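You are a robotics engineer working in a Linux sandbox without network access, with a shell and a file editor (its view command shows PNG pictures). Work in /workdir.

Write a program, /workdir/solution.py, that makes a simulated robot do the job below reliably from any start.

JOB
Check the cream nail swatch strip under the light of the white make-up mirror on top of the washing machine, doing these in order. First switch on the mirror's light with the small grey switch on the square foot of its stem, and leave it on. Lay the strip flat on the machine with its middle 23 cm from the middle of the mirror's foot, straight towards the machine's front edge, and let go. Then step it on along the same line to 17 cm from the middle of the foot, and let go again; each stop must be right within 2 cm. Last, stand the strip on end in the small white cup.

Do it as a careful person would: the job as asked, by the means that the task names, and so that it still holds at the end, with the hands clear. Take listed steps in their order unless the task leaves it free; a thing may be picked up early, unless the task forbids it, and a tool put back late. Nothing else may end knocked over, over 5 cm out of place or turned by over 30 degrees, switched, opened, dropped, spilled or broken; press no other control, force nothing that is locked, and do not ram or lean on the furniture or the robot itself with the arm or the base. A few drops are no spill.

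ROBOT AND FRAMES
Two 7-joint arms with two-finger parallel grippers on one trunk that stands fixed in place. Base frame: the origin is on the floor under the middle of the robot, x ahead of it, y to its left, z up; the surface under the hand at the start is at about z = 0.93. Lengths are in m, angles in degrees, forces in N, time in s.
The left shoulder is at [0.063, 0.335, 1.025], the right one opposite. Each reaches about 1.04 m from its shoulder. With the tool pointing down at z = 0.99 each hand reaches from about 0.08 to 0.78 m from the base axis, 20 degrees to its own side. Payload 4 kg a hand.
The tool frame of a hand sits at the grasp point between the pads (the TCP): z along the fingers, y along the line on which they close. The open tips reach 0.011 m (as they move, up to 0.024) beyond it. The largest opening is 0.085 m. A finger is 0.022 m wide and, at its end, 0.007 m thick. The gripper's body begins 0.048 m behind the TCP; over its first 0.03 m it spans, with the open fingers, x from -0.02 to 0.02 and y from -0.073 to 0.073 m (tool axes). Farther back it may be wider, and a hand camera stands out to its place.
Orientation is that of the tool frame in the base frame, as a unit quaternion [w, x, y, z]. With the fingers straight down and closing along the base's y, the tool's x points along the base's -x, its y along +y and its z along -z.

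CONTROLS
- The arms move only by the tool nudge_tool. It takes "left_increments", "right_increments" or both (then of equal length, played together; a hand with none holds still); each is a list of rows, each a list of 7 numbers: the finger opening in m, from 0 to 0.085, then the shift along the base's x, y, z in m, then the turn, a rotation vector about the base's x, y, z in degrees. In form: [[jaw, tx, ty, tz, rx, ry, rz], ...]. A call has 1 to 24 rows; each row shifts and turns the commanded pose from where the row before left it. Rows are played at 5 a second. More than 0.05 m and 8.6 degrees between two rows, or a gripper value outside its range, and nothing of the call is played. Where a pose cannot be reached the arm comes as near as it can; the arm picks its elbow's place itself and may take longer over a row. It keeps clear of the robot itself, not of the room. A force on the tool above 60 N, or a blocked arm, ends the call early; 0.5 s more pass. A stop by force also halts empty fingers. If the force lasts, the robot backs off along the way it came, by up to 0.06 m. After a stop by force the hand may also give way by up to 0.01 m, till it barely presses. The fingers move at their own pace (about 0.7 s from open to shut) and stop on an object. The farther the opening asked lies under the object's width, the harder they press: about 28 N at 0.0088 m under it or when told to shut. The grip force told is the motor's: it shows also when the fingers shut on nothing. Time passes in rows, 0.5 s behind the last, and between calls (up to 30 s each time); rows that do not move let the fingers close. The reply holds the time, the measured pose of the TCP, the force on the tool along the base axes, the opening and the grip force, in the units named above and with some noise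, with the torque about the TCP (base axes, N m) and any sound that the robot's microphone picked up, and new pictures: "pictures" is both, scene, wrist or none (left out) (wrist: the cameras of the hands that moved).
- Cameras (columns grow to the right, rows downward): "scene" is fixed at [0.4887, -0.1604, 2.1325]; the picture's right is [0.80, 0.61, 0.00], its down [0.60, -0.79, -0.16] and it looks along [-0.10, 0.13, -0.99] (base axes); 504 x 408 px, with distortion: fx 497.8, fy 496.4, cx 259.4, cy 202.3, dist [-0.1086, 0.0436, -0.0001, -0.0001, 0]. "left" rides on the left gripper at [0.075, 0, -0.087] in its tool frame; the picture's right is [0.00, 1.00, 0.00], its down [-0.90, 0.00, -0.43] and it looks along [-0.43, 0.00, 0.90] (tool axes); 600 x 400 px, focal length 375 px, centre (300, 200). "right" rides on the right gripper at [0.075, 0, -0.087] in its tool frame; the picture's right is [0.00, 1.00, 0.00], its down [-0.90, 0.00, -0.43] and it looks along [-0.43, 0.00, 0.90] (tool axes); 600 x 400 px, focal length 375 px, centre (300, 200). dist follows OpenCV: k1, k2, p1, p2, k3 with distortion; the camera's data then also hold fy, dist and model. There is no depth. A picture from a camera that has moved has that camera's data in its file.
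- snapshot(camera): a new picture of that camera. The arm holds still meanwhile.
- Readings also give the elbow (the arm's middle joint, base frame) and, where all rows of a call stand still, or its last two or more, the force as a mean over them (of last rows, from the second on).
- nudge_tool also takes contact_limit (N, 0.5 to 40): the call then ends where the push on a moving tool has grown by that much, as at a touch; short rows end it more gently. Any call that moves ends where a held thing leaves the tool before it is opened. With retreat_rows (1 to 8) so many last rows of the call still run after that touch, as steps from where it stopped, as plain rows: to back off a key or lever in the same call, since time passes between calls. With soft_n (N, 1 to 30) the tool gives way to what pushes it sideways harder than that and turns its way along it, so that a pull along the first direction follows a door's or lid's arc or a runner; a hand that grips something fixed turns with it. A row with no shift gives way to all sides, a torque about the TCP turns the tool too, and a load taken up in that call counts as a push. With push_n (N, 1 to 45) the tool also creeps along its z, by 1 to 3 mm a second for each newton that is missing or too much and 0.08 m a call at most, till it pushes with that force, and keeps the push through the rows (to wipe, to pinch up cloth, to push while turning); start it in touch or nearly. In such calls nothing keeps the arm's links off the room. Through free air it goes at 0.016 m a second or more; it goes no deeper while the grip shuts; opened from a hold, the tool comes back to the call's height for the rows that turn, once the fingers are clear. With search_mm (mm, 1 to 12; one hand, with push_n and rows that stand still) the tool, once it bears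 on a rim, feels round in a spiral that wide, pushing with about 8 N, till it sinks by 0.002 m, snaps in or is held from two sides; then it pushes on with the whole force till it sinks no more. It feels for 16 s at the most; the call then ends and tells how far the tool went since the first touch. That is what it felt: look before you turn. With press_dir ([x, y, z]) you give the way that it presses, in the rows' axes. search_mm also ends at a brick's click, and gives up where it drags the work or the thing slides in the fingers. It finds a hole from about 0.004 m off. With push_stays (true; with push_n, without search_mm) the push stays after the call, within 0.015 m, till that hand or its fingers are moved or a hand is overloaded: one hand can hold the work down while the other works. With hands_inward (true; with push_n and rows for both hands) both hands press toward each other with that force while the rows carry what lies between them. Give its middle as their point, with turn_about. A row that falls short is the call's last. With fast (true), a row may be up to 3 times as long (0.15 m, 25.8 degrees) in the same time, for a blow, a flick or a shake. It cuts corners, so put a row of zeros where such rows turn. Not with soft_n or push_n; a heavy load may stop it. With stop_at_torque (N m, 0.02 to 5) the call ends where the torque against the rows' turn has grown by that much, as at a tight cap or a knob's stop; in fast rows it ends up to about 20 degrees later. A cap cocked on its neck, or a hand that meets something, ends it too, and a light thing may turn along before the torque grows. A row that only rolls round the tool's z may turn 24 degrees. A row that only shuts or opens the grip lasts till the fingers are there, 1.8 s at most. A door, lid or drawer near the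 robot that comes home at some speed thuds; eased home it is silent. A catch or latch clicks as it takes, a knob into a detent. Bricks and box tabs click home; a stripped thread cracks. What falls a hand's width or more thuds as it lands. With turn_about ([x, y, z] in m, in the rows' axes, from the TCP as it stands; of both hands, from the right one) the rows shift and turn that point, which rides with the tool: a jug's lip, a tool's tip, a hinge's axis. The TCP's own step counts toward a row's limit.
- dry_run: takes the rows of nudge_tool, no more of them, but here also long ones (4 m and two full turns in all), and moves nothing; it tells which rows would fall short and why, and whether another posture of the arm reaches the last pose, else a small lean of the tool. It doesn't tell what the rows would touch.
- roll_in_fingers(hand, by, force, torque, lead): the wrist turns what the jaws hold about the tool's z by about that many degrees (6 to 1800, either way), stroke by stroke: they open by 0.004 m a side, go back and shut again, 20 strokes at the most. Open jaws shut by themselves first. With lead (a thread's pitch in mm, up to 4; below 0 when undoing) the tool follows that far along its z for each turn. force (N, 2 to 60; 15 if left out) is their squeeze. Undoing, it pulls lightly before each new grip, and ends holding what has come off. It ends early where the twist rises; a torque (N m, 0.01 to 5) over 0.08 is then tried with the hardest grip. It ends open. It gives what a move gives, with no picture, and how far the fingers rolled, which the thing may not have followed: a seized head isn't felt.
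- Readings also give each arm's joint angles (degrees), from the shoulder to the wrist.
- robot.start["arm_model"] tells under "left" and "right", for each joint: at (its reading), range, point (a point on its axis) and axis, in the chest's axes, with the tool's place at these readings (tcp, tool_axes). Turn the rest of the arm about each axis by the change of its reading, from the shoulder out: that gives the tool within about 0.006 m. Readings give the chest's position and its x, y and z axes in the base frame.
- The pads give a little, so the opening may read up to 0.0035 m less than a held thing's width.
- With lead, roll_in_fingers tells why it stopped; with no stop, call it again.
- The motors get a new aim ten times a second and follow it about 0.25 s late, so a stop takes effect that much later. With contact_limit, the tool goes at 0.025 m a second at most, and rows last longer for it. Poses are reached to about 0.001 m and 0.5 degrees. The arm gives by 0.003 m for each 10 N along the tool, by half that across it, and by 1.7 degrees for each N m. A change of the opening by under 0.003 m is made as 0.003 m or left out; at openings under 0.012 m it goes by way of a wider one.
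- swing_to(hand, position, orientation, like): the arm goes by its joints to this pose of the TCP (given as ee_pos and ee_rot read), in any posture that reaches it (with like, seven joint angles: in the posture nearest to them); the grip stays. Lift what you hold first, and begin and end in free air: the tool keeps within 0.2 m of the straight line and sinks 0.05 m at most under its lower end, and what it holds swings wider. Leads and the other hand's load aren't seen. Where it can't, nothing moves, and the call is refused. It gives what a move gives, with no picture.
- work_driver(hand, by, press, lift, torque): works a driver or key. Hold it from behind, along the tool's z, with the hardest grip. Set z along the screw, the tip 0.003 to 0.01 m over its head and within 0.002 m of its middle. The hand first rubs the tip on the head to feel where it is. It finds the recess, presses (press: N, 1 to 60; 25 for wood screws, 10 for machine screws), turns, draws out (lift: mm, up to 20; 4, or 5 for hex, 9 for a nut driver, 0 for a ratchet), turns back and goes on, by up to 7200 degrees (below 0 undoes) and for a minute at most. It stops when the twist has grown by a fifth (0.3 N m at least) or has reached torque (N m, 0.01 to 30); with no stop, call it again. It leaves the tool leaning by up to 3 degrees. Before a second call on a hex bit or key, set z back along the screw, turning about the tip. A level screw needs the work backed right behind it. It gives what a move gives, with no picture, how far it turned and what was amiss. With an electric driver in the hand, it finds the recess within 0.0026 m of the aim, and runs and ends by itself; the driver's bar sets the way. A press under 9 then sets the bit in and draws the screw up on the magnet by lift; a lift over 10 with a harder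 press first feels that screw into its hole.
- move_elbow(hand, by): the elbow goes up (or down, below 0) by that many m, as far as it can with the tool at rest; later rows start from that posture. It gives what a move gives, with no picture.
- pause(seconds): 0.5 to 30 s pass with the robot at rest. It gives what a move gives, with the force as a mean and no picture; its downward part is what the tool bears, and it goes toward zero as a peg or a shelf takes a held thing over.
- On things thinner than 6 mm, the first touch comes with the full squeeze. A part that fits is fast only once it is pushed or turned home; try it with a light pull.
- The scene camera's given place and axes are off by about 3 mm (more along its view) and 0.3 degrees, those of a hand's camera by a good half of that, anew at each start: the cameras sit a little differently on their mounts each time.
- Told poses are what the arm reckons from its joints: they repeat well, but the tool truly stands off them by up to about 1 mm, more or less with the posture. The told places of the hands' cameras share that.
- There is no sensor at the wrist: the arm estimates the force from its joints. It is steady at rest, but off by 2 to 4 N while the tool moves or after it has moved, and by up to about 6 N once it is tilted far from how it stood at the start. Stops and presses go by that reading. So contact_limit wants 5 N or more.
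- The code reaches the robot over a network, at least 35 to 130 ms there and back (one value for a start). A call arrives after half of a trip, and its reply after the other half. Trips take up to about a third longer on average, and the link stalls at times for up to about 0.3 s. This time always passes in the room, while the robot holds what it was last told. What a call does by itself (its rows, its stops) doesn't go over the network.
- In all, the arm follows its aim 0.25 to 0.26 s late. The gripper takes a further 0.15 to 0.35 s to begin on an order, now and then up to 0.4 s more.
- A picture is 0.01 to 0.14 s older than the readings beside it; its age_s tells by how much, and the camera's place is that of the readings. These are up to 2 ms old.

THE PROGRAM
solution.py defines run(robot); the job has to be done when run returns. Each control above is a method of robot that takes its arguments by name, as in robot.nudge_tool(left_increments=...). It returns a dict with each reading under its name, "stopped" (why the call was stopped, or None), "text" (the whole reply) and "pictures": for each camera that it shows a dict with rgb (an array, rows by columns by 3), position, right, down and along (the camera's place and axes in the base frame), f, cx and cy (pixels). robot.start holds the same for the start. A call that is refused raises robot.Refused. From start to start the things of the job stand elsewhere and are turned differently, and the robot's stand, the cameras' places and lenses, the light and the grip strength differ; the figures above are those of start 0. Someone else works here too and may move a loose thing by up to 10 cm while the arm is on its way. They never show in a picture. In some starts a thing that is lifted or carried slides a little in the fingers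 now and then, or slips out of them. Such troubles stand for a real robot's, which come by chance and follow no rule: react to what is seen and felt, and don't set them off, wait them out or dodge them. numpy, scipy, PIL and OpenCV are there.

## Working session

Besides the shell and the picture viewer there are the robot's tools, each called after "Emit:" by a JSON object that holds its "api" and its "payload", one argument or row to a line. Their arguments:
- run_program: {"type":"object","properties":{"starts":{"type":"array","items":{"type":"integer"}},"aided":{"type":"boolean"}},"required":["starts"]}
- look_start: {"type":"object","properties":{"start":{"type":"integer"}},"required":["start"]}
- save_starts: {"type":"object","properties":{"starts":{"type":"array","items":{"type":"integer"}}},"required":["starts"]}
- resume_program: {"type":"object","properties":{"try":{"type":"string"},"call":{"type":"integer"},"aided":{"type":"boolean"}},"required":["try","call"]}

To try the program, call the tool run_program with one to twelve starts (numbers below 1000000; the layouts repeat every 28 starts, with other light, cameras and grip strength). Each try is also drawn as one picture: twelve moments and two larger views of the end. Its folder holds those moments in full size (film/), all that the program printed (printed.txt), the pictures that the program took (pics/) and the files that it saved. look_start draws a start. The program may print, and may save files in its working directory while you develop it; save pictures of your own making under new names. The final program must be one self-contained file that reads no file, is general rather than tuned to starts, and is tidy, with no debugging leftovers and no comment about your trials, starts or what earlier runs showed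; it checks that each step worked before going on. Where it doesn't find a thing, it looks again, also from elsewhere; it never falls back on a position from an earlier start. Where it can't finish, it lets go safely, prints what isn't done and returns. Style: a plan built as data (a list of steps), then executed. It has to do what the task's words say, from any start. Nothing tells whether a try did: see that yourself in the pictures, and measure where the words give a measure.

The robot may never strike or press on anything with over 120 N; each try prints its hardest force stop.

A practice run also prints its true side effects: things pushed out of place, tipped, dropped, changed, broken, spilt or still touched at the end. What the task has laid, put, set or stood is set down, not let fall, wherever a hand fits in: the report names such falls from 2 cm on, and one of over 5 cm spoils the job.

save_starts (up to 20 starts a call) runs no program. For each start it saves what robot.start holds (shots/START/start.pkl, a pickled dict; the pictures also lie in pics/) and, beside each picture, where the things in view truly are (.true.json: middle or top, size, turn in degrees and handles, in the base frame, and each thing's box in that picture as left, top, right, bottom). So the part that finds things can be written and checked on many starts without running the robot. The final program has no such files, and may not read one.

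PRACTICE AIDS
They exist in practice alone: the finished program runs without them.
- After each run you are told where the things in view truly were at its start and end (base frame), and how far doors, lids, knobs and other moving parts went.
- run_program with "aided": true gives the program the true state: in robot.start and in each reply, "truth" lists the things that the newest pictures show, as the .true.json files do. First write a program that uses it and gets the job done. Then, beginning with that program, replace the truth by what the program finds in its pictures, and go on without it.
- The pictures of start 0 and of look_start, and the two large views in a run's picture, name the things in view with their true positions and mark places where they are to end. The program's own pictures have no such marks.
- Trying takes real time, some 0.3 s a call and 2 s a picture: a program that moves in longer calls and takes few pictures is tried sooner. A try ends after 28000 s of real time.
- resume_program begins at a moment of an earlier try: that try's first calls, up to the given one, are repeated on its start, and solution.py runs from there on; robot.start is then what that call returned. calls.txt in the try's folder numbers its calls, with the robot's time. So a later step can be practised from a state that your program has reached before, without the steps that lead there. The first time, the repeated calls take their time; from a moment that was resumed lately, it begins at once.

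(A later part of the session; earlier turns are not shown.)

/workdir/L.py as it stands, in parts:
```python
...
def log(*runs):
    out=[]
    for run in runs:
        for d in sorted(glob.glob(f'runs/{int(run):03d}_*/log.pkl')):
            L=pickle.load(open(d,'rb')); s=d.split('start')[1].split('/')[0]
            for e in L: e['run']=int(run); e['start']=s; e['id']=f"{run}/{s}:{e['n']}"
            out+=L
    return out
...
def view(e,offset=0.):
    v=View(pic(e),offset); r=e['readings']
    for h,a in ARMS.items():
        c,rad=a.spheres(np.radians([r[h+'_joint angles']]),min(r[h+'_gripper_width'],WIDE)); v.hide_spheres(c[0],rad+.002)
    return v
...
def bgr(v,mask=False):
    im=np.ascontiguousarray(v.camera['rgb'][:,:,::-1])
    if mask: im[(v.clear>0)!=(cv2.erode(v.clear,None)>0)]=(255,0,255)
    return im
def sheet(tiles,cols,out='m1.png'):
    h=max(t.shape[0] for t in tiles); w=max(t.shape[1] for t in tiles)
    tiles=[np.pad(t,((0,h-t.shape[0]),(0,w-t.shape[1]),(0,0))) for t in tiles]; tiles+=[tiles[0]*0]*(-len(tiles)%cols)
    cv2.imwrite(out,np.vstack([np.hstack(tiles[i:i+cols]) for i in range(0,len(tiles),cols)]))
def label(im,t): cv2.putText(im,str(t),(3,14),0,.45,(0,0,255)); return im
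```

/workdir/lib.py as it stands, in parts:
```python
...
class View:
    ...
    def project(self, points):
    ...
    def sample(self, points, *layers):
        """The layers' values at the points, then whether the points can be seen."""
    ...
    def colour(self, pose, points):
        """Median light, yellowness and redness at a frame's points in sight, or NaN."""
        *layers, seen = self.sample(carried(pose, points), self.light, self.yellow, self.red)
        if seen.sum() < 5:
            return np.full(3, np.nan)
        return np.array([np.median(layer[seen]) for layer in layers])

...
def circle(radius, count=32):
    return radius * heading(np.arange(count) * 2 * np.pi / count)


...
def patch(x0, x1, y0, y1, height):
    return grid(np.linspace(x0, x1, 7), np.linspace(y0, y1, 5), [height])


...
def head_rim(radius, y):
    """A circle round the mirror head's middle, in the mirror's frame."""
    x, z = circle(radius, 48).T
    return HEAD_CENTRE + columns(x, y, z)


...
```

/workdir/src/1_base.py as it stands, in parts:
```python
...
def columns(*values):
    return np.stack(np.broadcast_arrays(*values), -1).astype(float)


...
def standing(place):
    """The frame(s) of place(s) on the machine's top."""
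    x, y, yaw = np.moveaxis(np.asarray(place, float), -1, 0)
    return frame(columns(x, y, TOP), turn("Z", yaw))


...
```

View /workdir/m1.png

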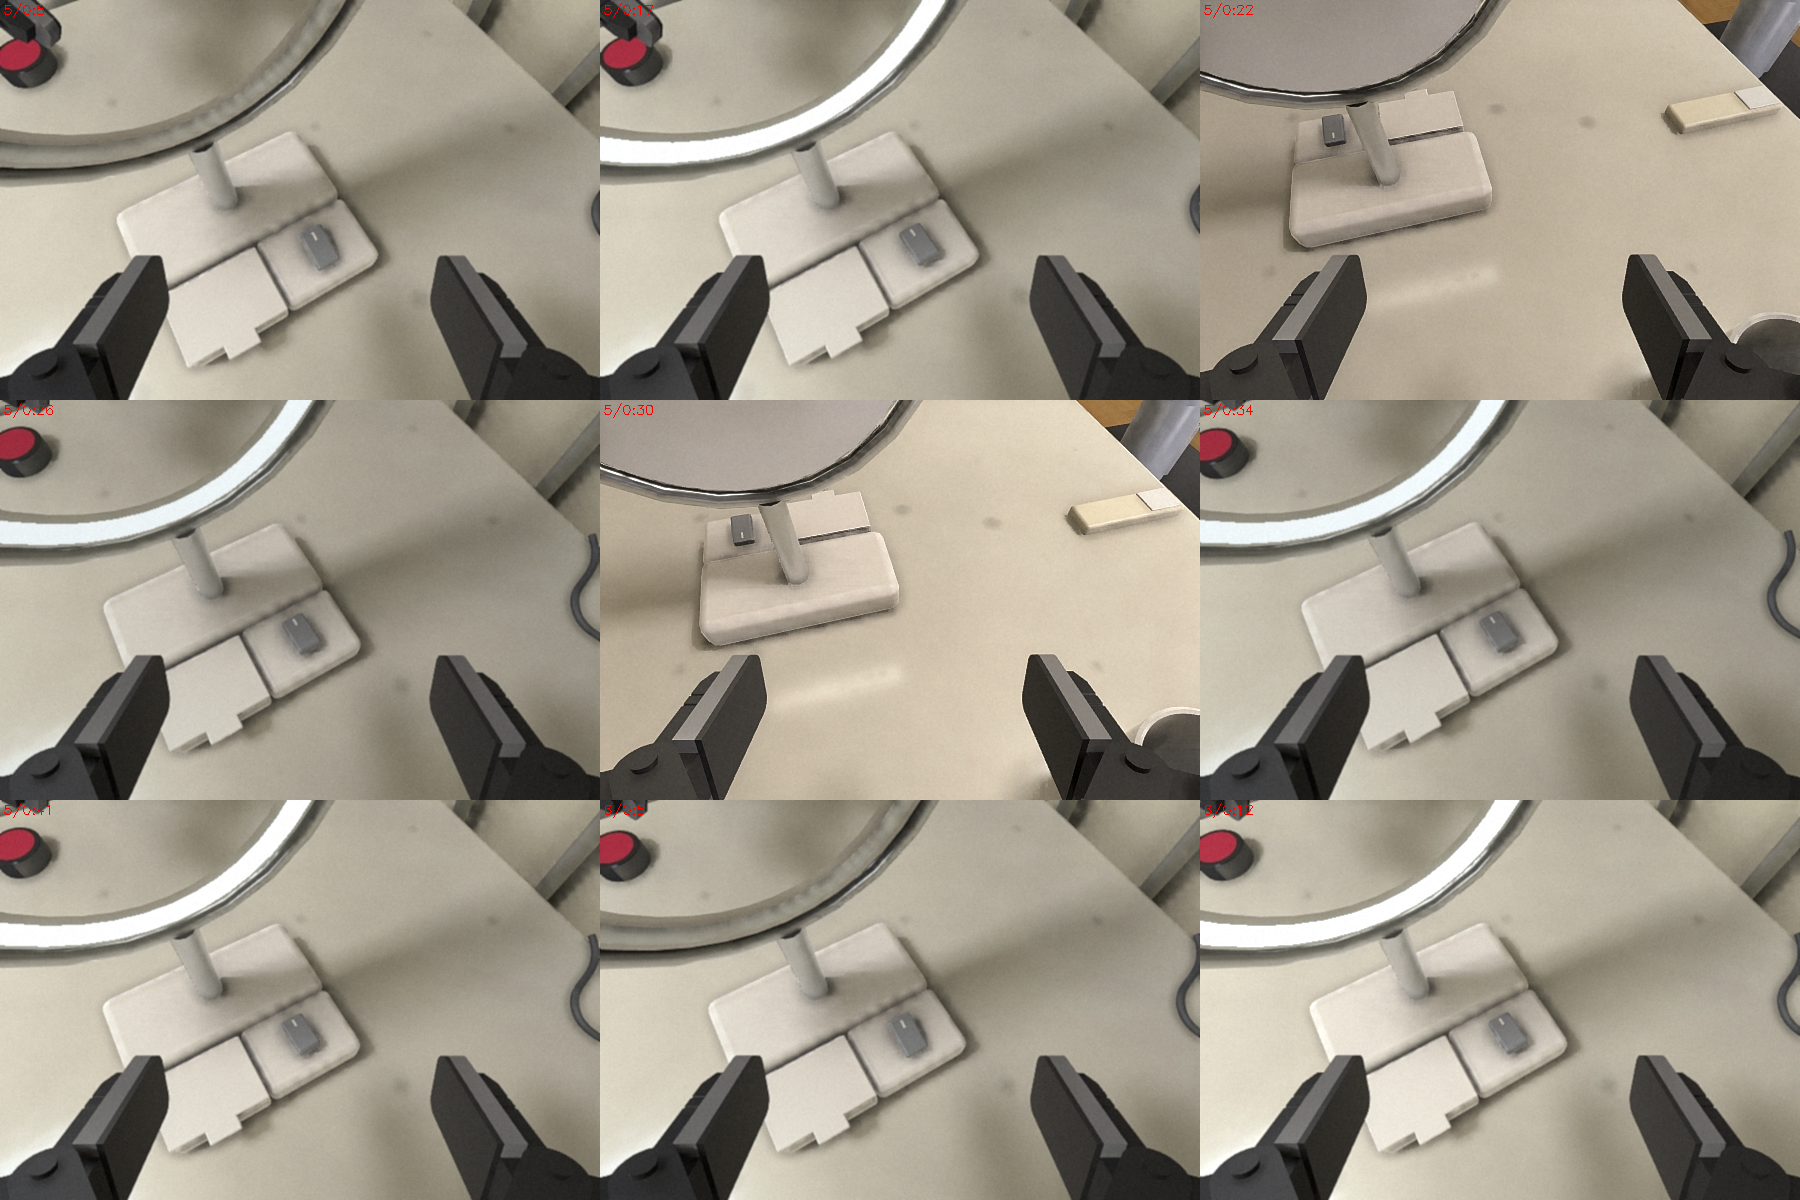

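```bash
cd /workdir && cat > v1.py <<'E'
from L import *
E=log(6)
t=[]
for e in E:
    if e['camera']!='scene' and 'switch_on' not in e['stack'] and e['held'] is None and e['truth']['strip'][2]<.94:
        v=view(e); im=bgr(v); t.append(label(im[40:400,120:480].copy(),e['id']))
print(len(t)); sheet(t[:20],5)
E
python v1.py
```

```text
24
```

View /workdir/m1.png

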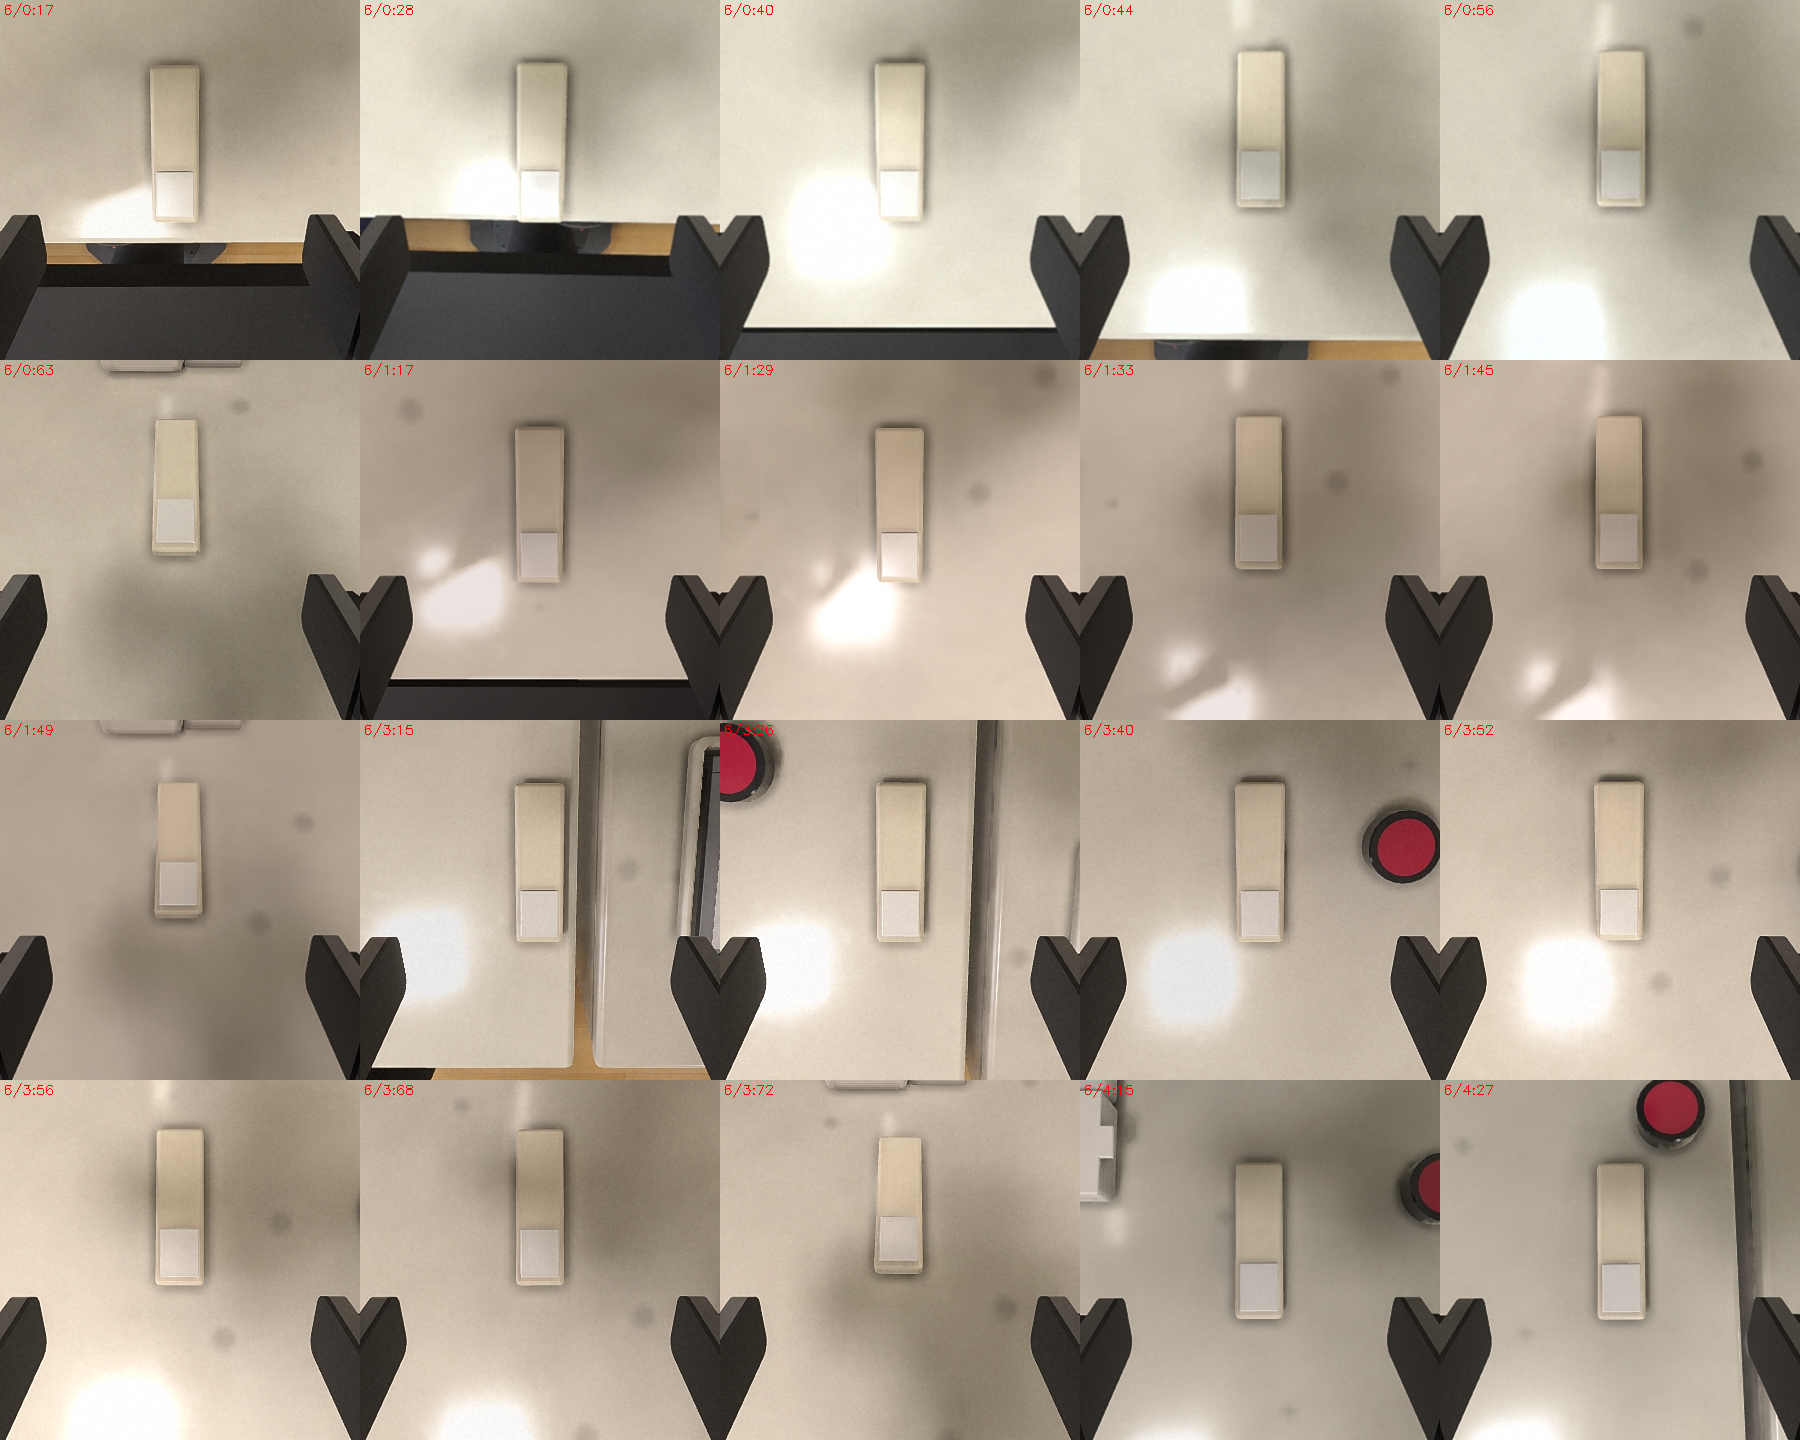

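```bash
cd /workdir && cat > v2.py <<'E'
from L import *
E=log(6)
print(E[1]['T']['nail swatch'],E[1]['T']['make-up mirror'],E[1]['T']['mirror light switch'], E[1]['T'].keys())
def ortho(v,place,z,xr,yr,res=0.0002):
    xs=np.arange(*xr,res); ys=np.arange(*yr,res)[::-1]
    P=columns(xs[None,:],ys[:,None],z)
    return v.sample(P@standing(place)[:3,:3].T+standing(place)[:3,3],v.light,v.yellow)
def show(a,xr,yr,res=0.0002):
    lo,hi=np.percentile(a,[1,99]); im=cv2.cvtColor(np.uint8(np.clip((a-lo)/(hi-lo),0,1)*255),cv2.COLOR_GRAY2BGR)
    for x in np.arange(-.1,.1,.01):
        for y in np.arange(-.1,.1,.01):
            cv2.circle(im,(int(round((x-xr[0])/res)),int(round((yr[1]-y)/res))),2 if abs(x*y)<1e-9 else 1,(0,0,255),-1)
    return im
A=[];xr=(-.065,.065);yr=(-.03,.03)
for e in E:
    if e['camera']!='scene' and 'switch_on' not in e['stack'] and 'stand_in_cup' not in e['stack'] and e['held'] is None and e['truth']['strip'][2]<.94:
        v=view(e); p=np.r_[e['truth']['strip'][:2],np.radians(e['T']['nail swatch']['yaw']-90)]
        A.append(ortho(v,p,.014,xr,yr)[:2])
A=np.array(A); M=A.mean(0); print(A.shape)
sheet([show(M[0],xr,yr),show(M[1],xr,yr),show(A[5,0],xr,yr),show(A[5,1],xr,yr),show(A[1,0],xr,yr),show(A[1,1],xr,yr)],2)
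np.set_printoptions(precision=3,suppress=True,linewidth=200)
print(np.c_[np.arange(-65,65,1),M[0,130:170,::5].mean(0)[:130],M[1,130:170,::5].mean(0)[:130]][np.r_[10:24,42:54,108:124]])
print(np.c_[np.arange(30,-30,-1),M[0,::5,350:500].mean(1),M[1,::5,350:500].mean(1),M[0,::5,120:200].mean(1),M[1,::5,120:200].mean(1)][np.r_[9:23,38:52]])
E
python v2.py
```

```text
{'name': 'nail swatch', 'centre': [0.368, -0.072, 0.937], 'size': [0.03, 0.1, 0.014], 'yaw': 90.0, 'tilt': 0, 'foot_top_z': [0.93, 0.944]} {'name': 'make-up mirror', 'centre': [0.663, -0.081, 1.03], 'size': [0.21, 0.112, 0.201], 'yaw': 0.0, 'tilt': 0, 'foot_top_z': [0.93, 1.131]} {'name': 'mirror light switch', 'centre': [0.7, -0.114, 0.958], 'moves': 'turns', 'axis': [-1.0, 0.0, 0.0], 'pivot': [0.7, -0.113, 0.954], 'now': -0.0, 'shut_open': [0.0, 24.0]} dict_keys(['mirror light switch', 'nail swatch', 'washer top', 'rinsing cup', 'make-up mirror head', 'make-up mirror lid', 'make-up mirror', 'gel polish pot', 'washer cord', 'washer soap drawer', 'water heater dial', 'washer power button'])
(20, 2, 300, 650)
[[-55.      5.131   0.116]
 [-54.      5.104   0.118]
 [-53.      5.07    0.118]
 [-52.      5.03    0.117]
 [-51.      4.995   0.121]
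 [-50.      5.014   0.128]
 [-49.      5.066   0.14 ]
 [-48.      5.195   0.148]
 [-47.      5.265   0.154]
 [-46.      5.268   0.147]
 [-45.      5.274   0.126]
 [-44.      5.296   0.101]
 [-43.      5.343   0.076]
 [-42.      5.339   0.069]
 [-23.      5.282   0.079]
 [-22.      5.278   0.079]
 [-21.      5.276   0.08 ]
 [-20.      5.273   0.081]
 [-19.      5.27    0.081]
 [-18.      5.267   0.083]
 [-17.      5.262   0.084]
 [-16.      5.183   0.102]
 [-15.      5.113   0.132]
 [-14.      5.076   0.16 ]
 [-13.      5.076   0.182]
 [-12.      5.108   0.189]
 [ 43.      5.128   0.203]
 [ 44.      5.126   0.203]
 [ 45.      5.122   0.204]
 [ 46.      5.111   0.206]
 [ 47.      5.081   0.208]
 [ 48.      5.015   0.213]
 [ 49.      4.911   0.215]
 [ 50.      4.758   0.207]
 [ 51.      4.711   0.19 ]
 [ 52.      4.759   0.176]
 [ 53.      4.828   0.168]
 [ 54.      4.911   0.161]
 [ 55.      4.978   0.157]
 [ 56.      5.019   0.155]
 [ 57.      5.043   0.153]
 [ 58.      5.059   0.151]]
[[ 21.      5.106   0.146   5.259   0.108]
 [ 20.      5.078   0.147   5.236   0.108]
 [ 19.      5.036   0.148   5.202   0.109]
 [ 18.      4.982   0.148   5.162   0.108]
 [ 17.      4.933   0.146   5.112   0.11 ]
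 [ 16.      4.889   0.151   5.076   0.118]
 [ 15.      4.961   0.155   5.118   0.123]
 [ 14.      5.097   0.159   5.172   0.129]
 [ 13.      5.172   0.169   5.21    0.125]
 [ 12.      5.176   0.183   5.272   0.101]
 [ 11.      5.166   0.192   5.304   0.08 ]
 [ 10.      5.164   0.194   5.329   0.069]
 [  9.      5.166   0.194   5.33    0.068]
 [  8.      5.167   0.194   5.328   0.069]
 [ -8.      5.14    0.199   5.295   0.077]
 [ -9.      5.139   0.199   5.29    0.079]
 [-10.      5.136   0.2     5.281   0.085]
 [-11.      5.131   0.201   5.244   0.103]
 [-12.      5.116   0.204   5.181   0.135]
 [-13.      5.072   0.208   5.11    0.169]
 [-14.      4.997   0.208   5.039   0.187]
 [-15.      4.856   0.202   4.92    0.187]
 [-16.      4.678   0.198   4.811   0.174]
 [-17.      4.67    0.182   4.799   0.162]
 [-18.      4.747   0.174   4.874   0.154]
 [-19.      4.847   0.168   4.973   0.149]
 [-20.      4.914   0.167   5.036   0.149]
 [-21.      4.958   0.167   5.075   0.149]]
```

View /workdir/m1.png

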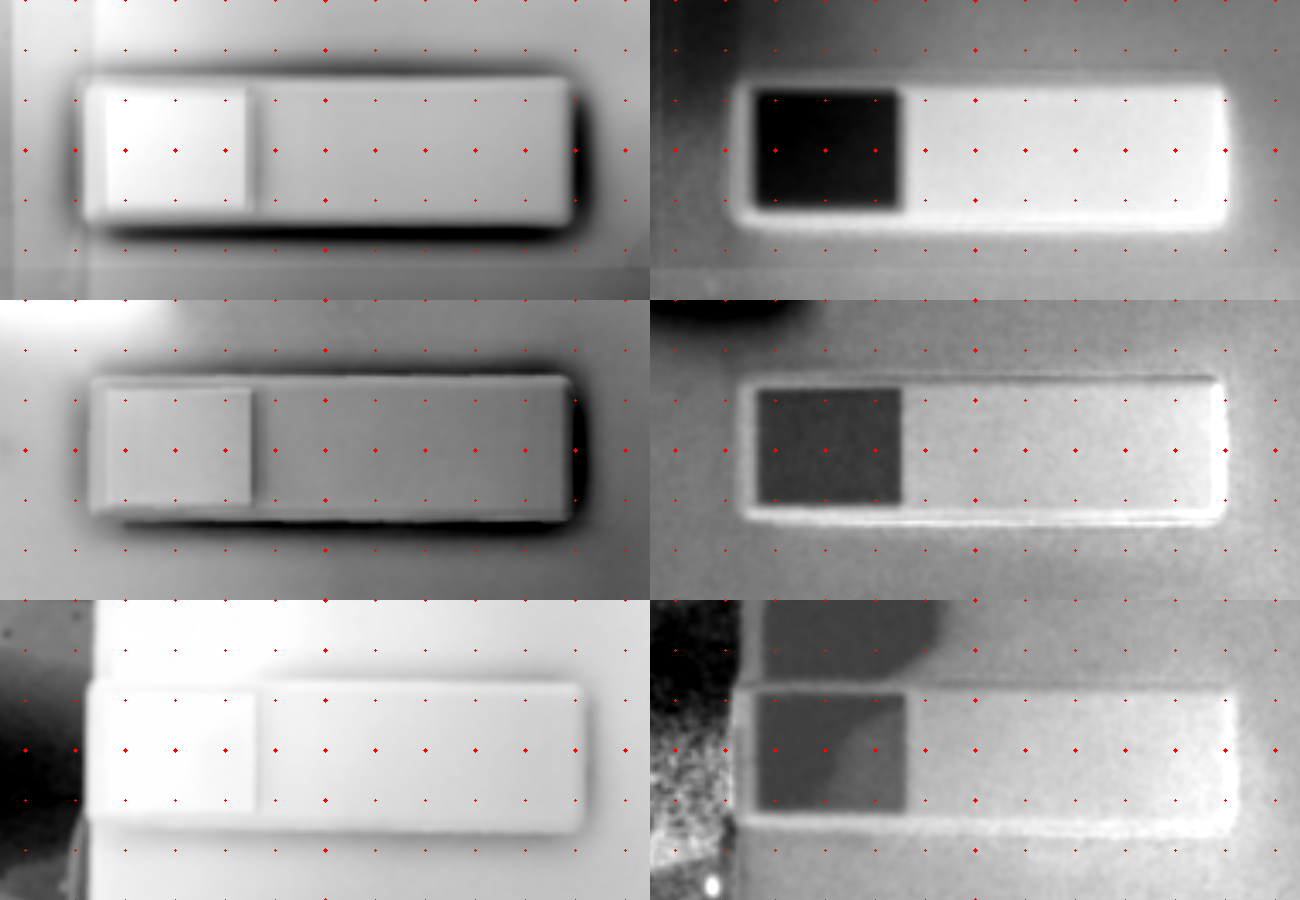

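```bash
cd /workdir && cat >> L.py <<'E'

def ortho(v,place,z,xr,yr,res=0.0002):
    xs=np.arange(*xr,res); ys=np.arange(*yr,res)[::-1]
    P=columns(xs[None,:],ys[:,None],z)
    return v.sample(P@standing(place)[:3,:3].T+standing(place)[:3,3],v.light,v.yellow)
def show(a,xr,yr,res=0.0002,pc=(1,99)):
    lo,hi=np.percentile(a,pc); im=cv2.cvtColor(np.uint8(np.clip((a-lo)/(hi-lo),0,1)*255),cv2.COLOR_GRAY2BGR)
    for x in np.arange(-.1,.1,.01):
        for y in np.arange(-.1,.1,.01):
            cv2.circle(im,(int(round((x-xr[0])/res)),int(round((yr[1]-y)/res))),2 if abs(x*y)<1e-9 else 1,(0,0,255),-1)
    return im
E
cat > v2.py <<'E'
from L import *
E=log(5,6)
xr=(-.085,.085);yr=(-.08,.08);t=[]
for e in E:
    if e['id'] in('6/0:5','5/0:22','6/1:5','6/4:12','6/3:5','6/3:12'):
        v=view(e); p=np.r_[e['truth']['mirror'][:2],0]
        print(e['id'],v.eye-standing(p)[:3,3],e['T'].get('make-up mirror lid'),e['T'].get('make-up mirror head'))
        t.append(label(show(ortho(v,p,.022,xr,yr,.0003)[0].clip(4.4,9),xr,yr,.0003),e['id']))
sheet(t,3)
E
python v2.py
```

```text
5/0:22 [-0.0319  0.2082  0.239 ] {'name': 'make-up mirror lid', 'centre': [0.632, -0.117, 0.956], 'handles': [[0.632, -0.143, 0.956]], 'moves': 'turns', 'axis': [-1.0, 0.01, 0.0], 'pivot': [0.663, -0.094, 0.956], 'now': -0.0, 'shut_open': [0.0, 92.0]} {'name': 'make-up mirror head', 'centre': [0.663, -0.056, 1.13], 'handles': [[0.663, -0.056, 1.218]], 'moves': 'turns', 'axis': [-1.0, 0.01, 0.0], 'pivot': [0.663, -0.056, 1.13], 'now': 0.0, 'shut_open': [0.0, 60.0]}
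6/0:5 [-0.0062 -0.0946  0.258 ] {'name': 'make-up mirror lid', 'centre': [0.633, -0.117, 0.956], 'handles': [[0.633, -0.142, 0.956]], 'moves': 'turns', 'axis': [-1.0, 0.0, 0.0], 'pivot': [0.663, -0.093, 0.956], 'now': -0.0, 'shut_open': [0.0, 92.0]} {'name': 'make-up mirror head', 'centre': [0.663, -0.055, 1.13], 'handles': [[0.663, -0.055, 1.218]], 'moves': 'turns', 'axis': [-1.0, 0.0, 0.0], 'pivot': [0.663, -0.055, 1.13], 'now': 0.0, 'shut_open': [0.0, 60.0]}
6/1:5 [-0.0072 -0.0957  0.2576] {'name': 'make-up mirror lid', 'centre': [0.681, -0.023, 0.956], 'handles': [[0.681, -0.048, 0.956]], 'moves': 'turns', 'axis': [-1.0, 0.0, 0.0], 'pivot': [0.711, 0.001, 0.956], 'now': -0.0, 'shut_open': [0.0, 92.0]} {'name': 'make-up mirror head', 'centre': [0.711, 0.039, 1.13], 'handles': [[0.711, 0.039, 1.218]], 'moves': 'turns', 'axis': [-1.0, 0.0, 0.0], 'pivot': [0.711, 0.039, 1.13], 'now': 0.0, 'shut_open': [0.0, 60.0]}
6/3:5 [-0.0479 -0.1016  0.2413] {'name': 'make-up mirror lid', 'centre': [0.873, -0.101, 0.956], 'handles': [[0.873, -0.126, 0.956]], 'moves': 'turns', 'axis': [-1.0, 0.0, 0.0], 'pivot': [0.903, -0.077, 0.956], 'now': -0.0, 'shut_open': [0.0, 92.0]} {'name': 'make-up mirror head', 'centre': [0.903, -0.039, 1.13], 'handles': [[0.903, -0.039, 1.218]], 'moves': 'turns', 'axis': [-1.0, 0.0, 0.0], 'pivot': [0.903, -0.039, 1.13], 'now': 0.0, 'shut_open': [0.0, 60.0]}
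6/3:12 [-0.0482 -0.1016  0.2409] {'name': 'make-up mirror lid', 'centre': [0.873, -0.101, 0.956], 'handles': [[0.873, -0.126, 0.956]], 'moves': 'turns', 'axis': [-1.0, 0.0, 0.0], 'pivot': [0.903, -0.077, 0.956], 'now': -0.0, 'shut_open': [0.0, 92.0]} {'name': 'make-up mirror head', 'centre': [0.903, -0.039, 1.13], 'handles': [[0.903, -0.039, 1.218]], 'moves': 'turns', 'axis': [-1.0, 0.0, 0.0], 'pivot': [0.903, -0.039, 1.13], 'now': 0.0, 'shut_open': [0.0, 60.0]}
6/4:12 [-0.0217 -0.1218  0.2411] {'name': 'make-up mirror lid', 'centre': [0.837, -0.078, 0.956], 'handles': [[0.837, -0.103, 0.956]], 'moves': 'turns', 'axis': [-1.0, 0.0, 0.0], 'pivot': [0.867, -0.054, 0.956], 'now': -0.0, 'shut_open': [0.0, 92.0]} {'name': 'make-up mirror head', 'centre': [0.867, -0.016, 1.13], 'handles': [[0.867, -0.016, 1.218]], 'moves': 'turns', 'axis': [-1.0, 0.0, 0.0], 'pivot': [0.867, -0.016, 1.13], 'now': 0.0, 'shut_open': [0.0, 60.0]}
```

View /workdir/m1.png

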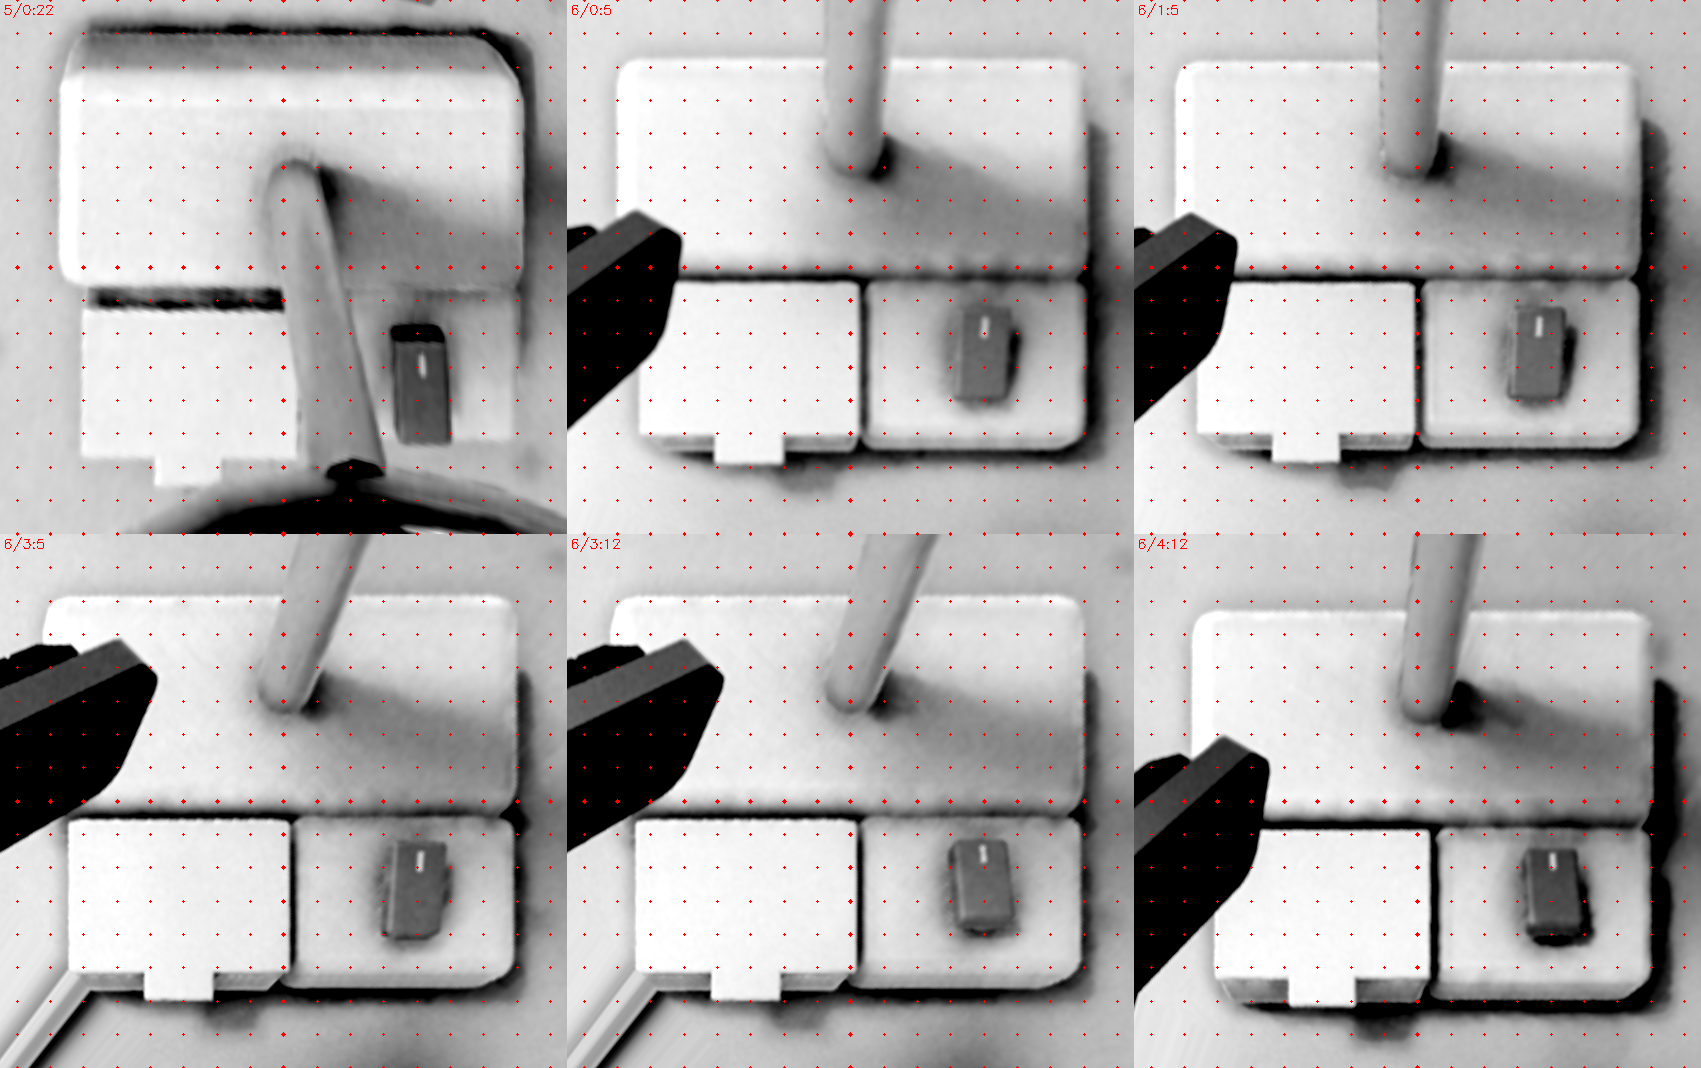

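```bash
cd /workdir && cat > v3.py <<'E'
from L import *
np.set_printoptions(precision=2,suppress=True,linewidth=220)
E=log(6)
for e in E:
    if e['camera']!='scene' and 'switch_on' in e['stack']:
        v=view(e); P=standing(np.r_[e['truth']['mirror'][:2],0])
        print(e['id'],(v.eye-P[:3,3]).round(3), 'lid %.2f'%v.colour(P,patch(-.05,-.01,-.045,-.02,.027))[0])
        for y in(-.008,):
            print('   ',y,np.array([v.colour(P,head_rim(r,y))[0] for r in np.arange(.07,.112,.003)]))
print(np.arange(.07,.112,.003)*1000)
t=[]
for e in E:
    if 'stand_in_cup' in e['stack'] and e['truth']['strip'][2]>.96:
        v=view(e); im=bgr(v)
        if e['camera']=='scene':
            u,w,_=v.project(np.r_[e['truth']['cup'][:2],1.0][None]); u,w=int(u[0]),int(w[0])
            im=cv2.resize(im[w-30:w+30,u-30:u+30],(300,300),interpolation=cv2.INTER_CUBIC)
        else: im=cv2.resize(im[:,100:500],(300,300),interpolation=cv2.INTER_AREA)
        t.append(label(im,e['id']))
print(len(t)); sheet(t,7)
E
python v3.py
```

```text
6/0:5 [-0.01 -0.1   0.26] lid 5.38
    -0.008 [4.85 4.8  4.93 5.01 4.96 4.38 4.23 4.81 4.99 5.24 5.23 5.23 5.24 5.24]
6/0:12 [-0.01 -0.09  0.26] lid 5.45
    -0.008 [5.12 5.56 5.56 5.56 5.46 4.97 4.63 4.96 5.18 5.29 5.29 5.3  5.3  5.3 ]
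6/1:5 [-0.01 -0.1   0.26] lid 5.39
    -0.008 [4.94 4.9  5.   5.03 5.04 4.96 4.01 4.69 4.93 5.23 5.24 5.23 5.23 5.24]
6/1:12 [-0.01 -0.1   0.26] lid 5.34
    -0.008 [4.97 5.55 5.56 5.55 5.55 5.08 4.41 4.75 4.93 5.17 5.17 5.17 5.17 5.17]
6/3:5 [-0.05 -0.1   0.24] lid 5.31
    -0.008 [4.8  4.73 4.87 4.9  4.87 4.61 4.19 4.61 4.82 5.07 5.12 5.11 5.11 5.11]
6/3:12 [-0.05 -0.1   0.24] lid 5.39
    -0.008 [4.97 5.55 5.56 5.56 5.56 5.12 4.53 4.75 4.88 5.12 5.16 5.16 5.16 5.16]
6/4:5 [-0.02 -0.12  0.24] lid 5.26
    -0.008 [4.9  4.79 4.71 4.65 4.84 4.88 4.81 4.23 3.99 4.55 4.8  5.08 5.08 5.08]
6/4:12 [-0.02 -0.12  0.24] lid 5.20
    -0.008 [4.85 4.78 4.81 5.46 5.46 5.46 5.42 4.67 4.51 4.51 4.75 5.   5.01 5.  ]
[ 70.  73.  76.  79.  82.  85.  88.  91.  94.  97. 100. 103. 106. 109.]
28
```

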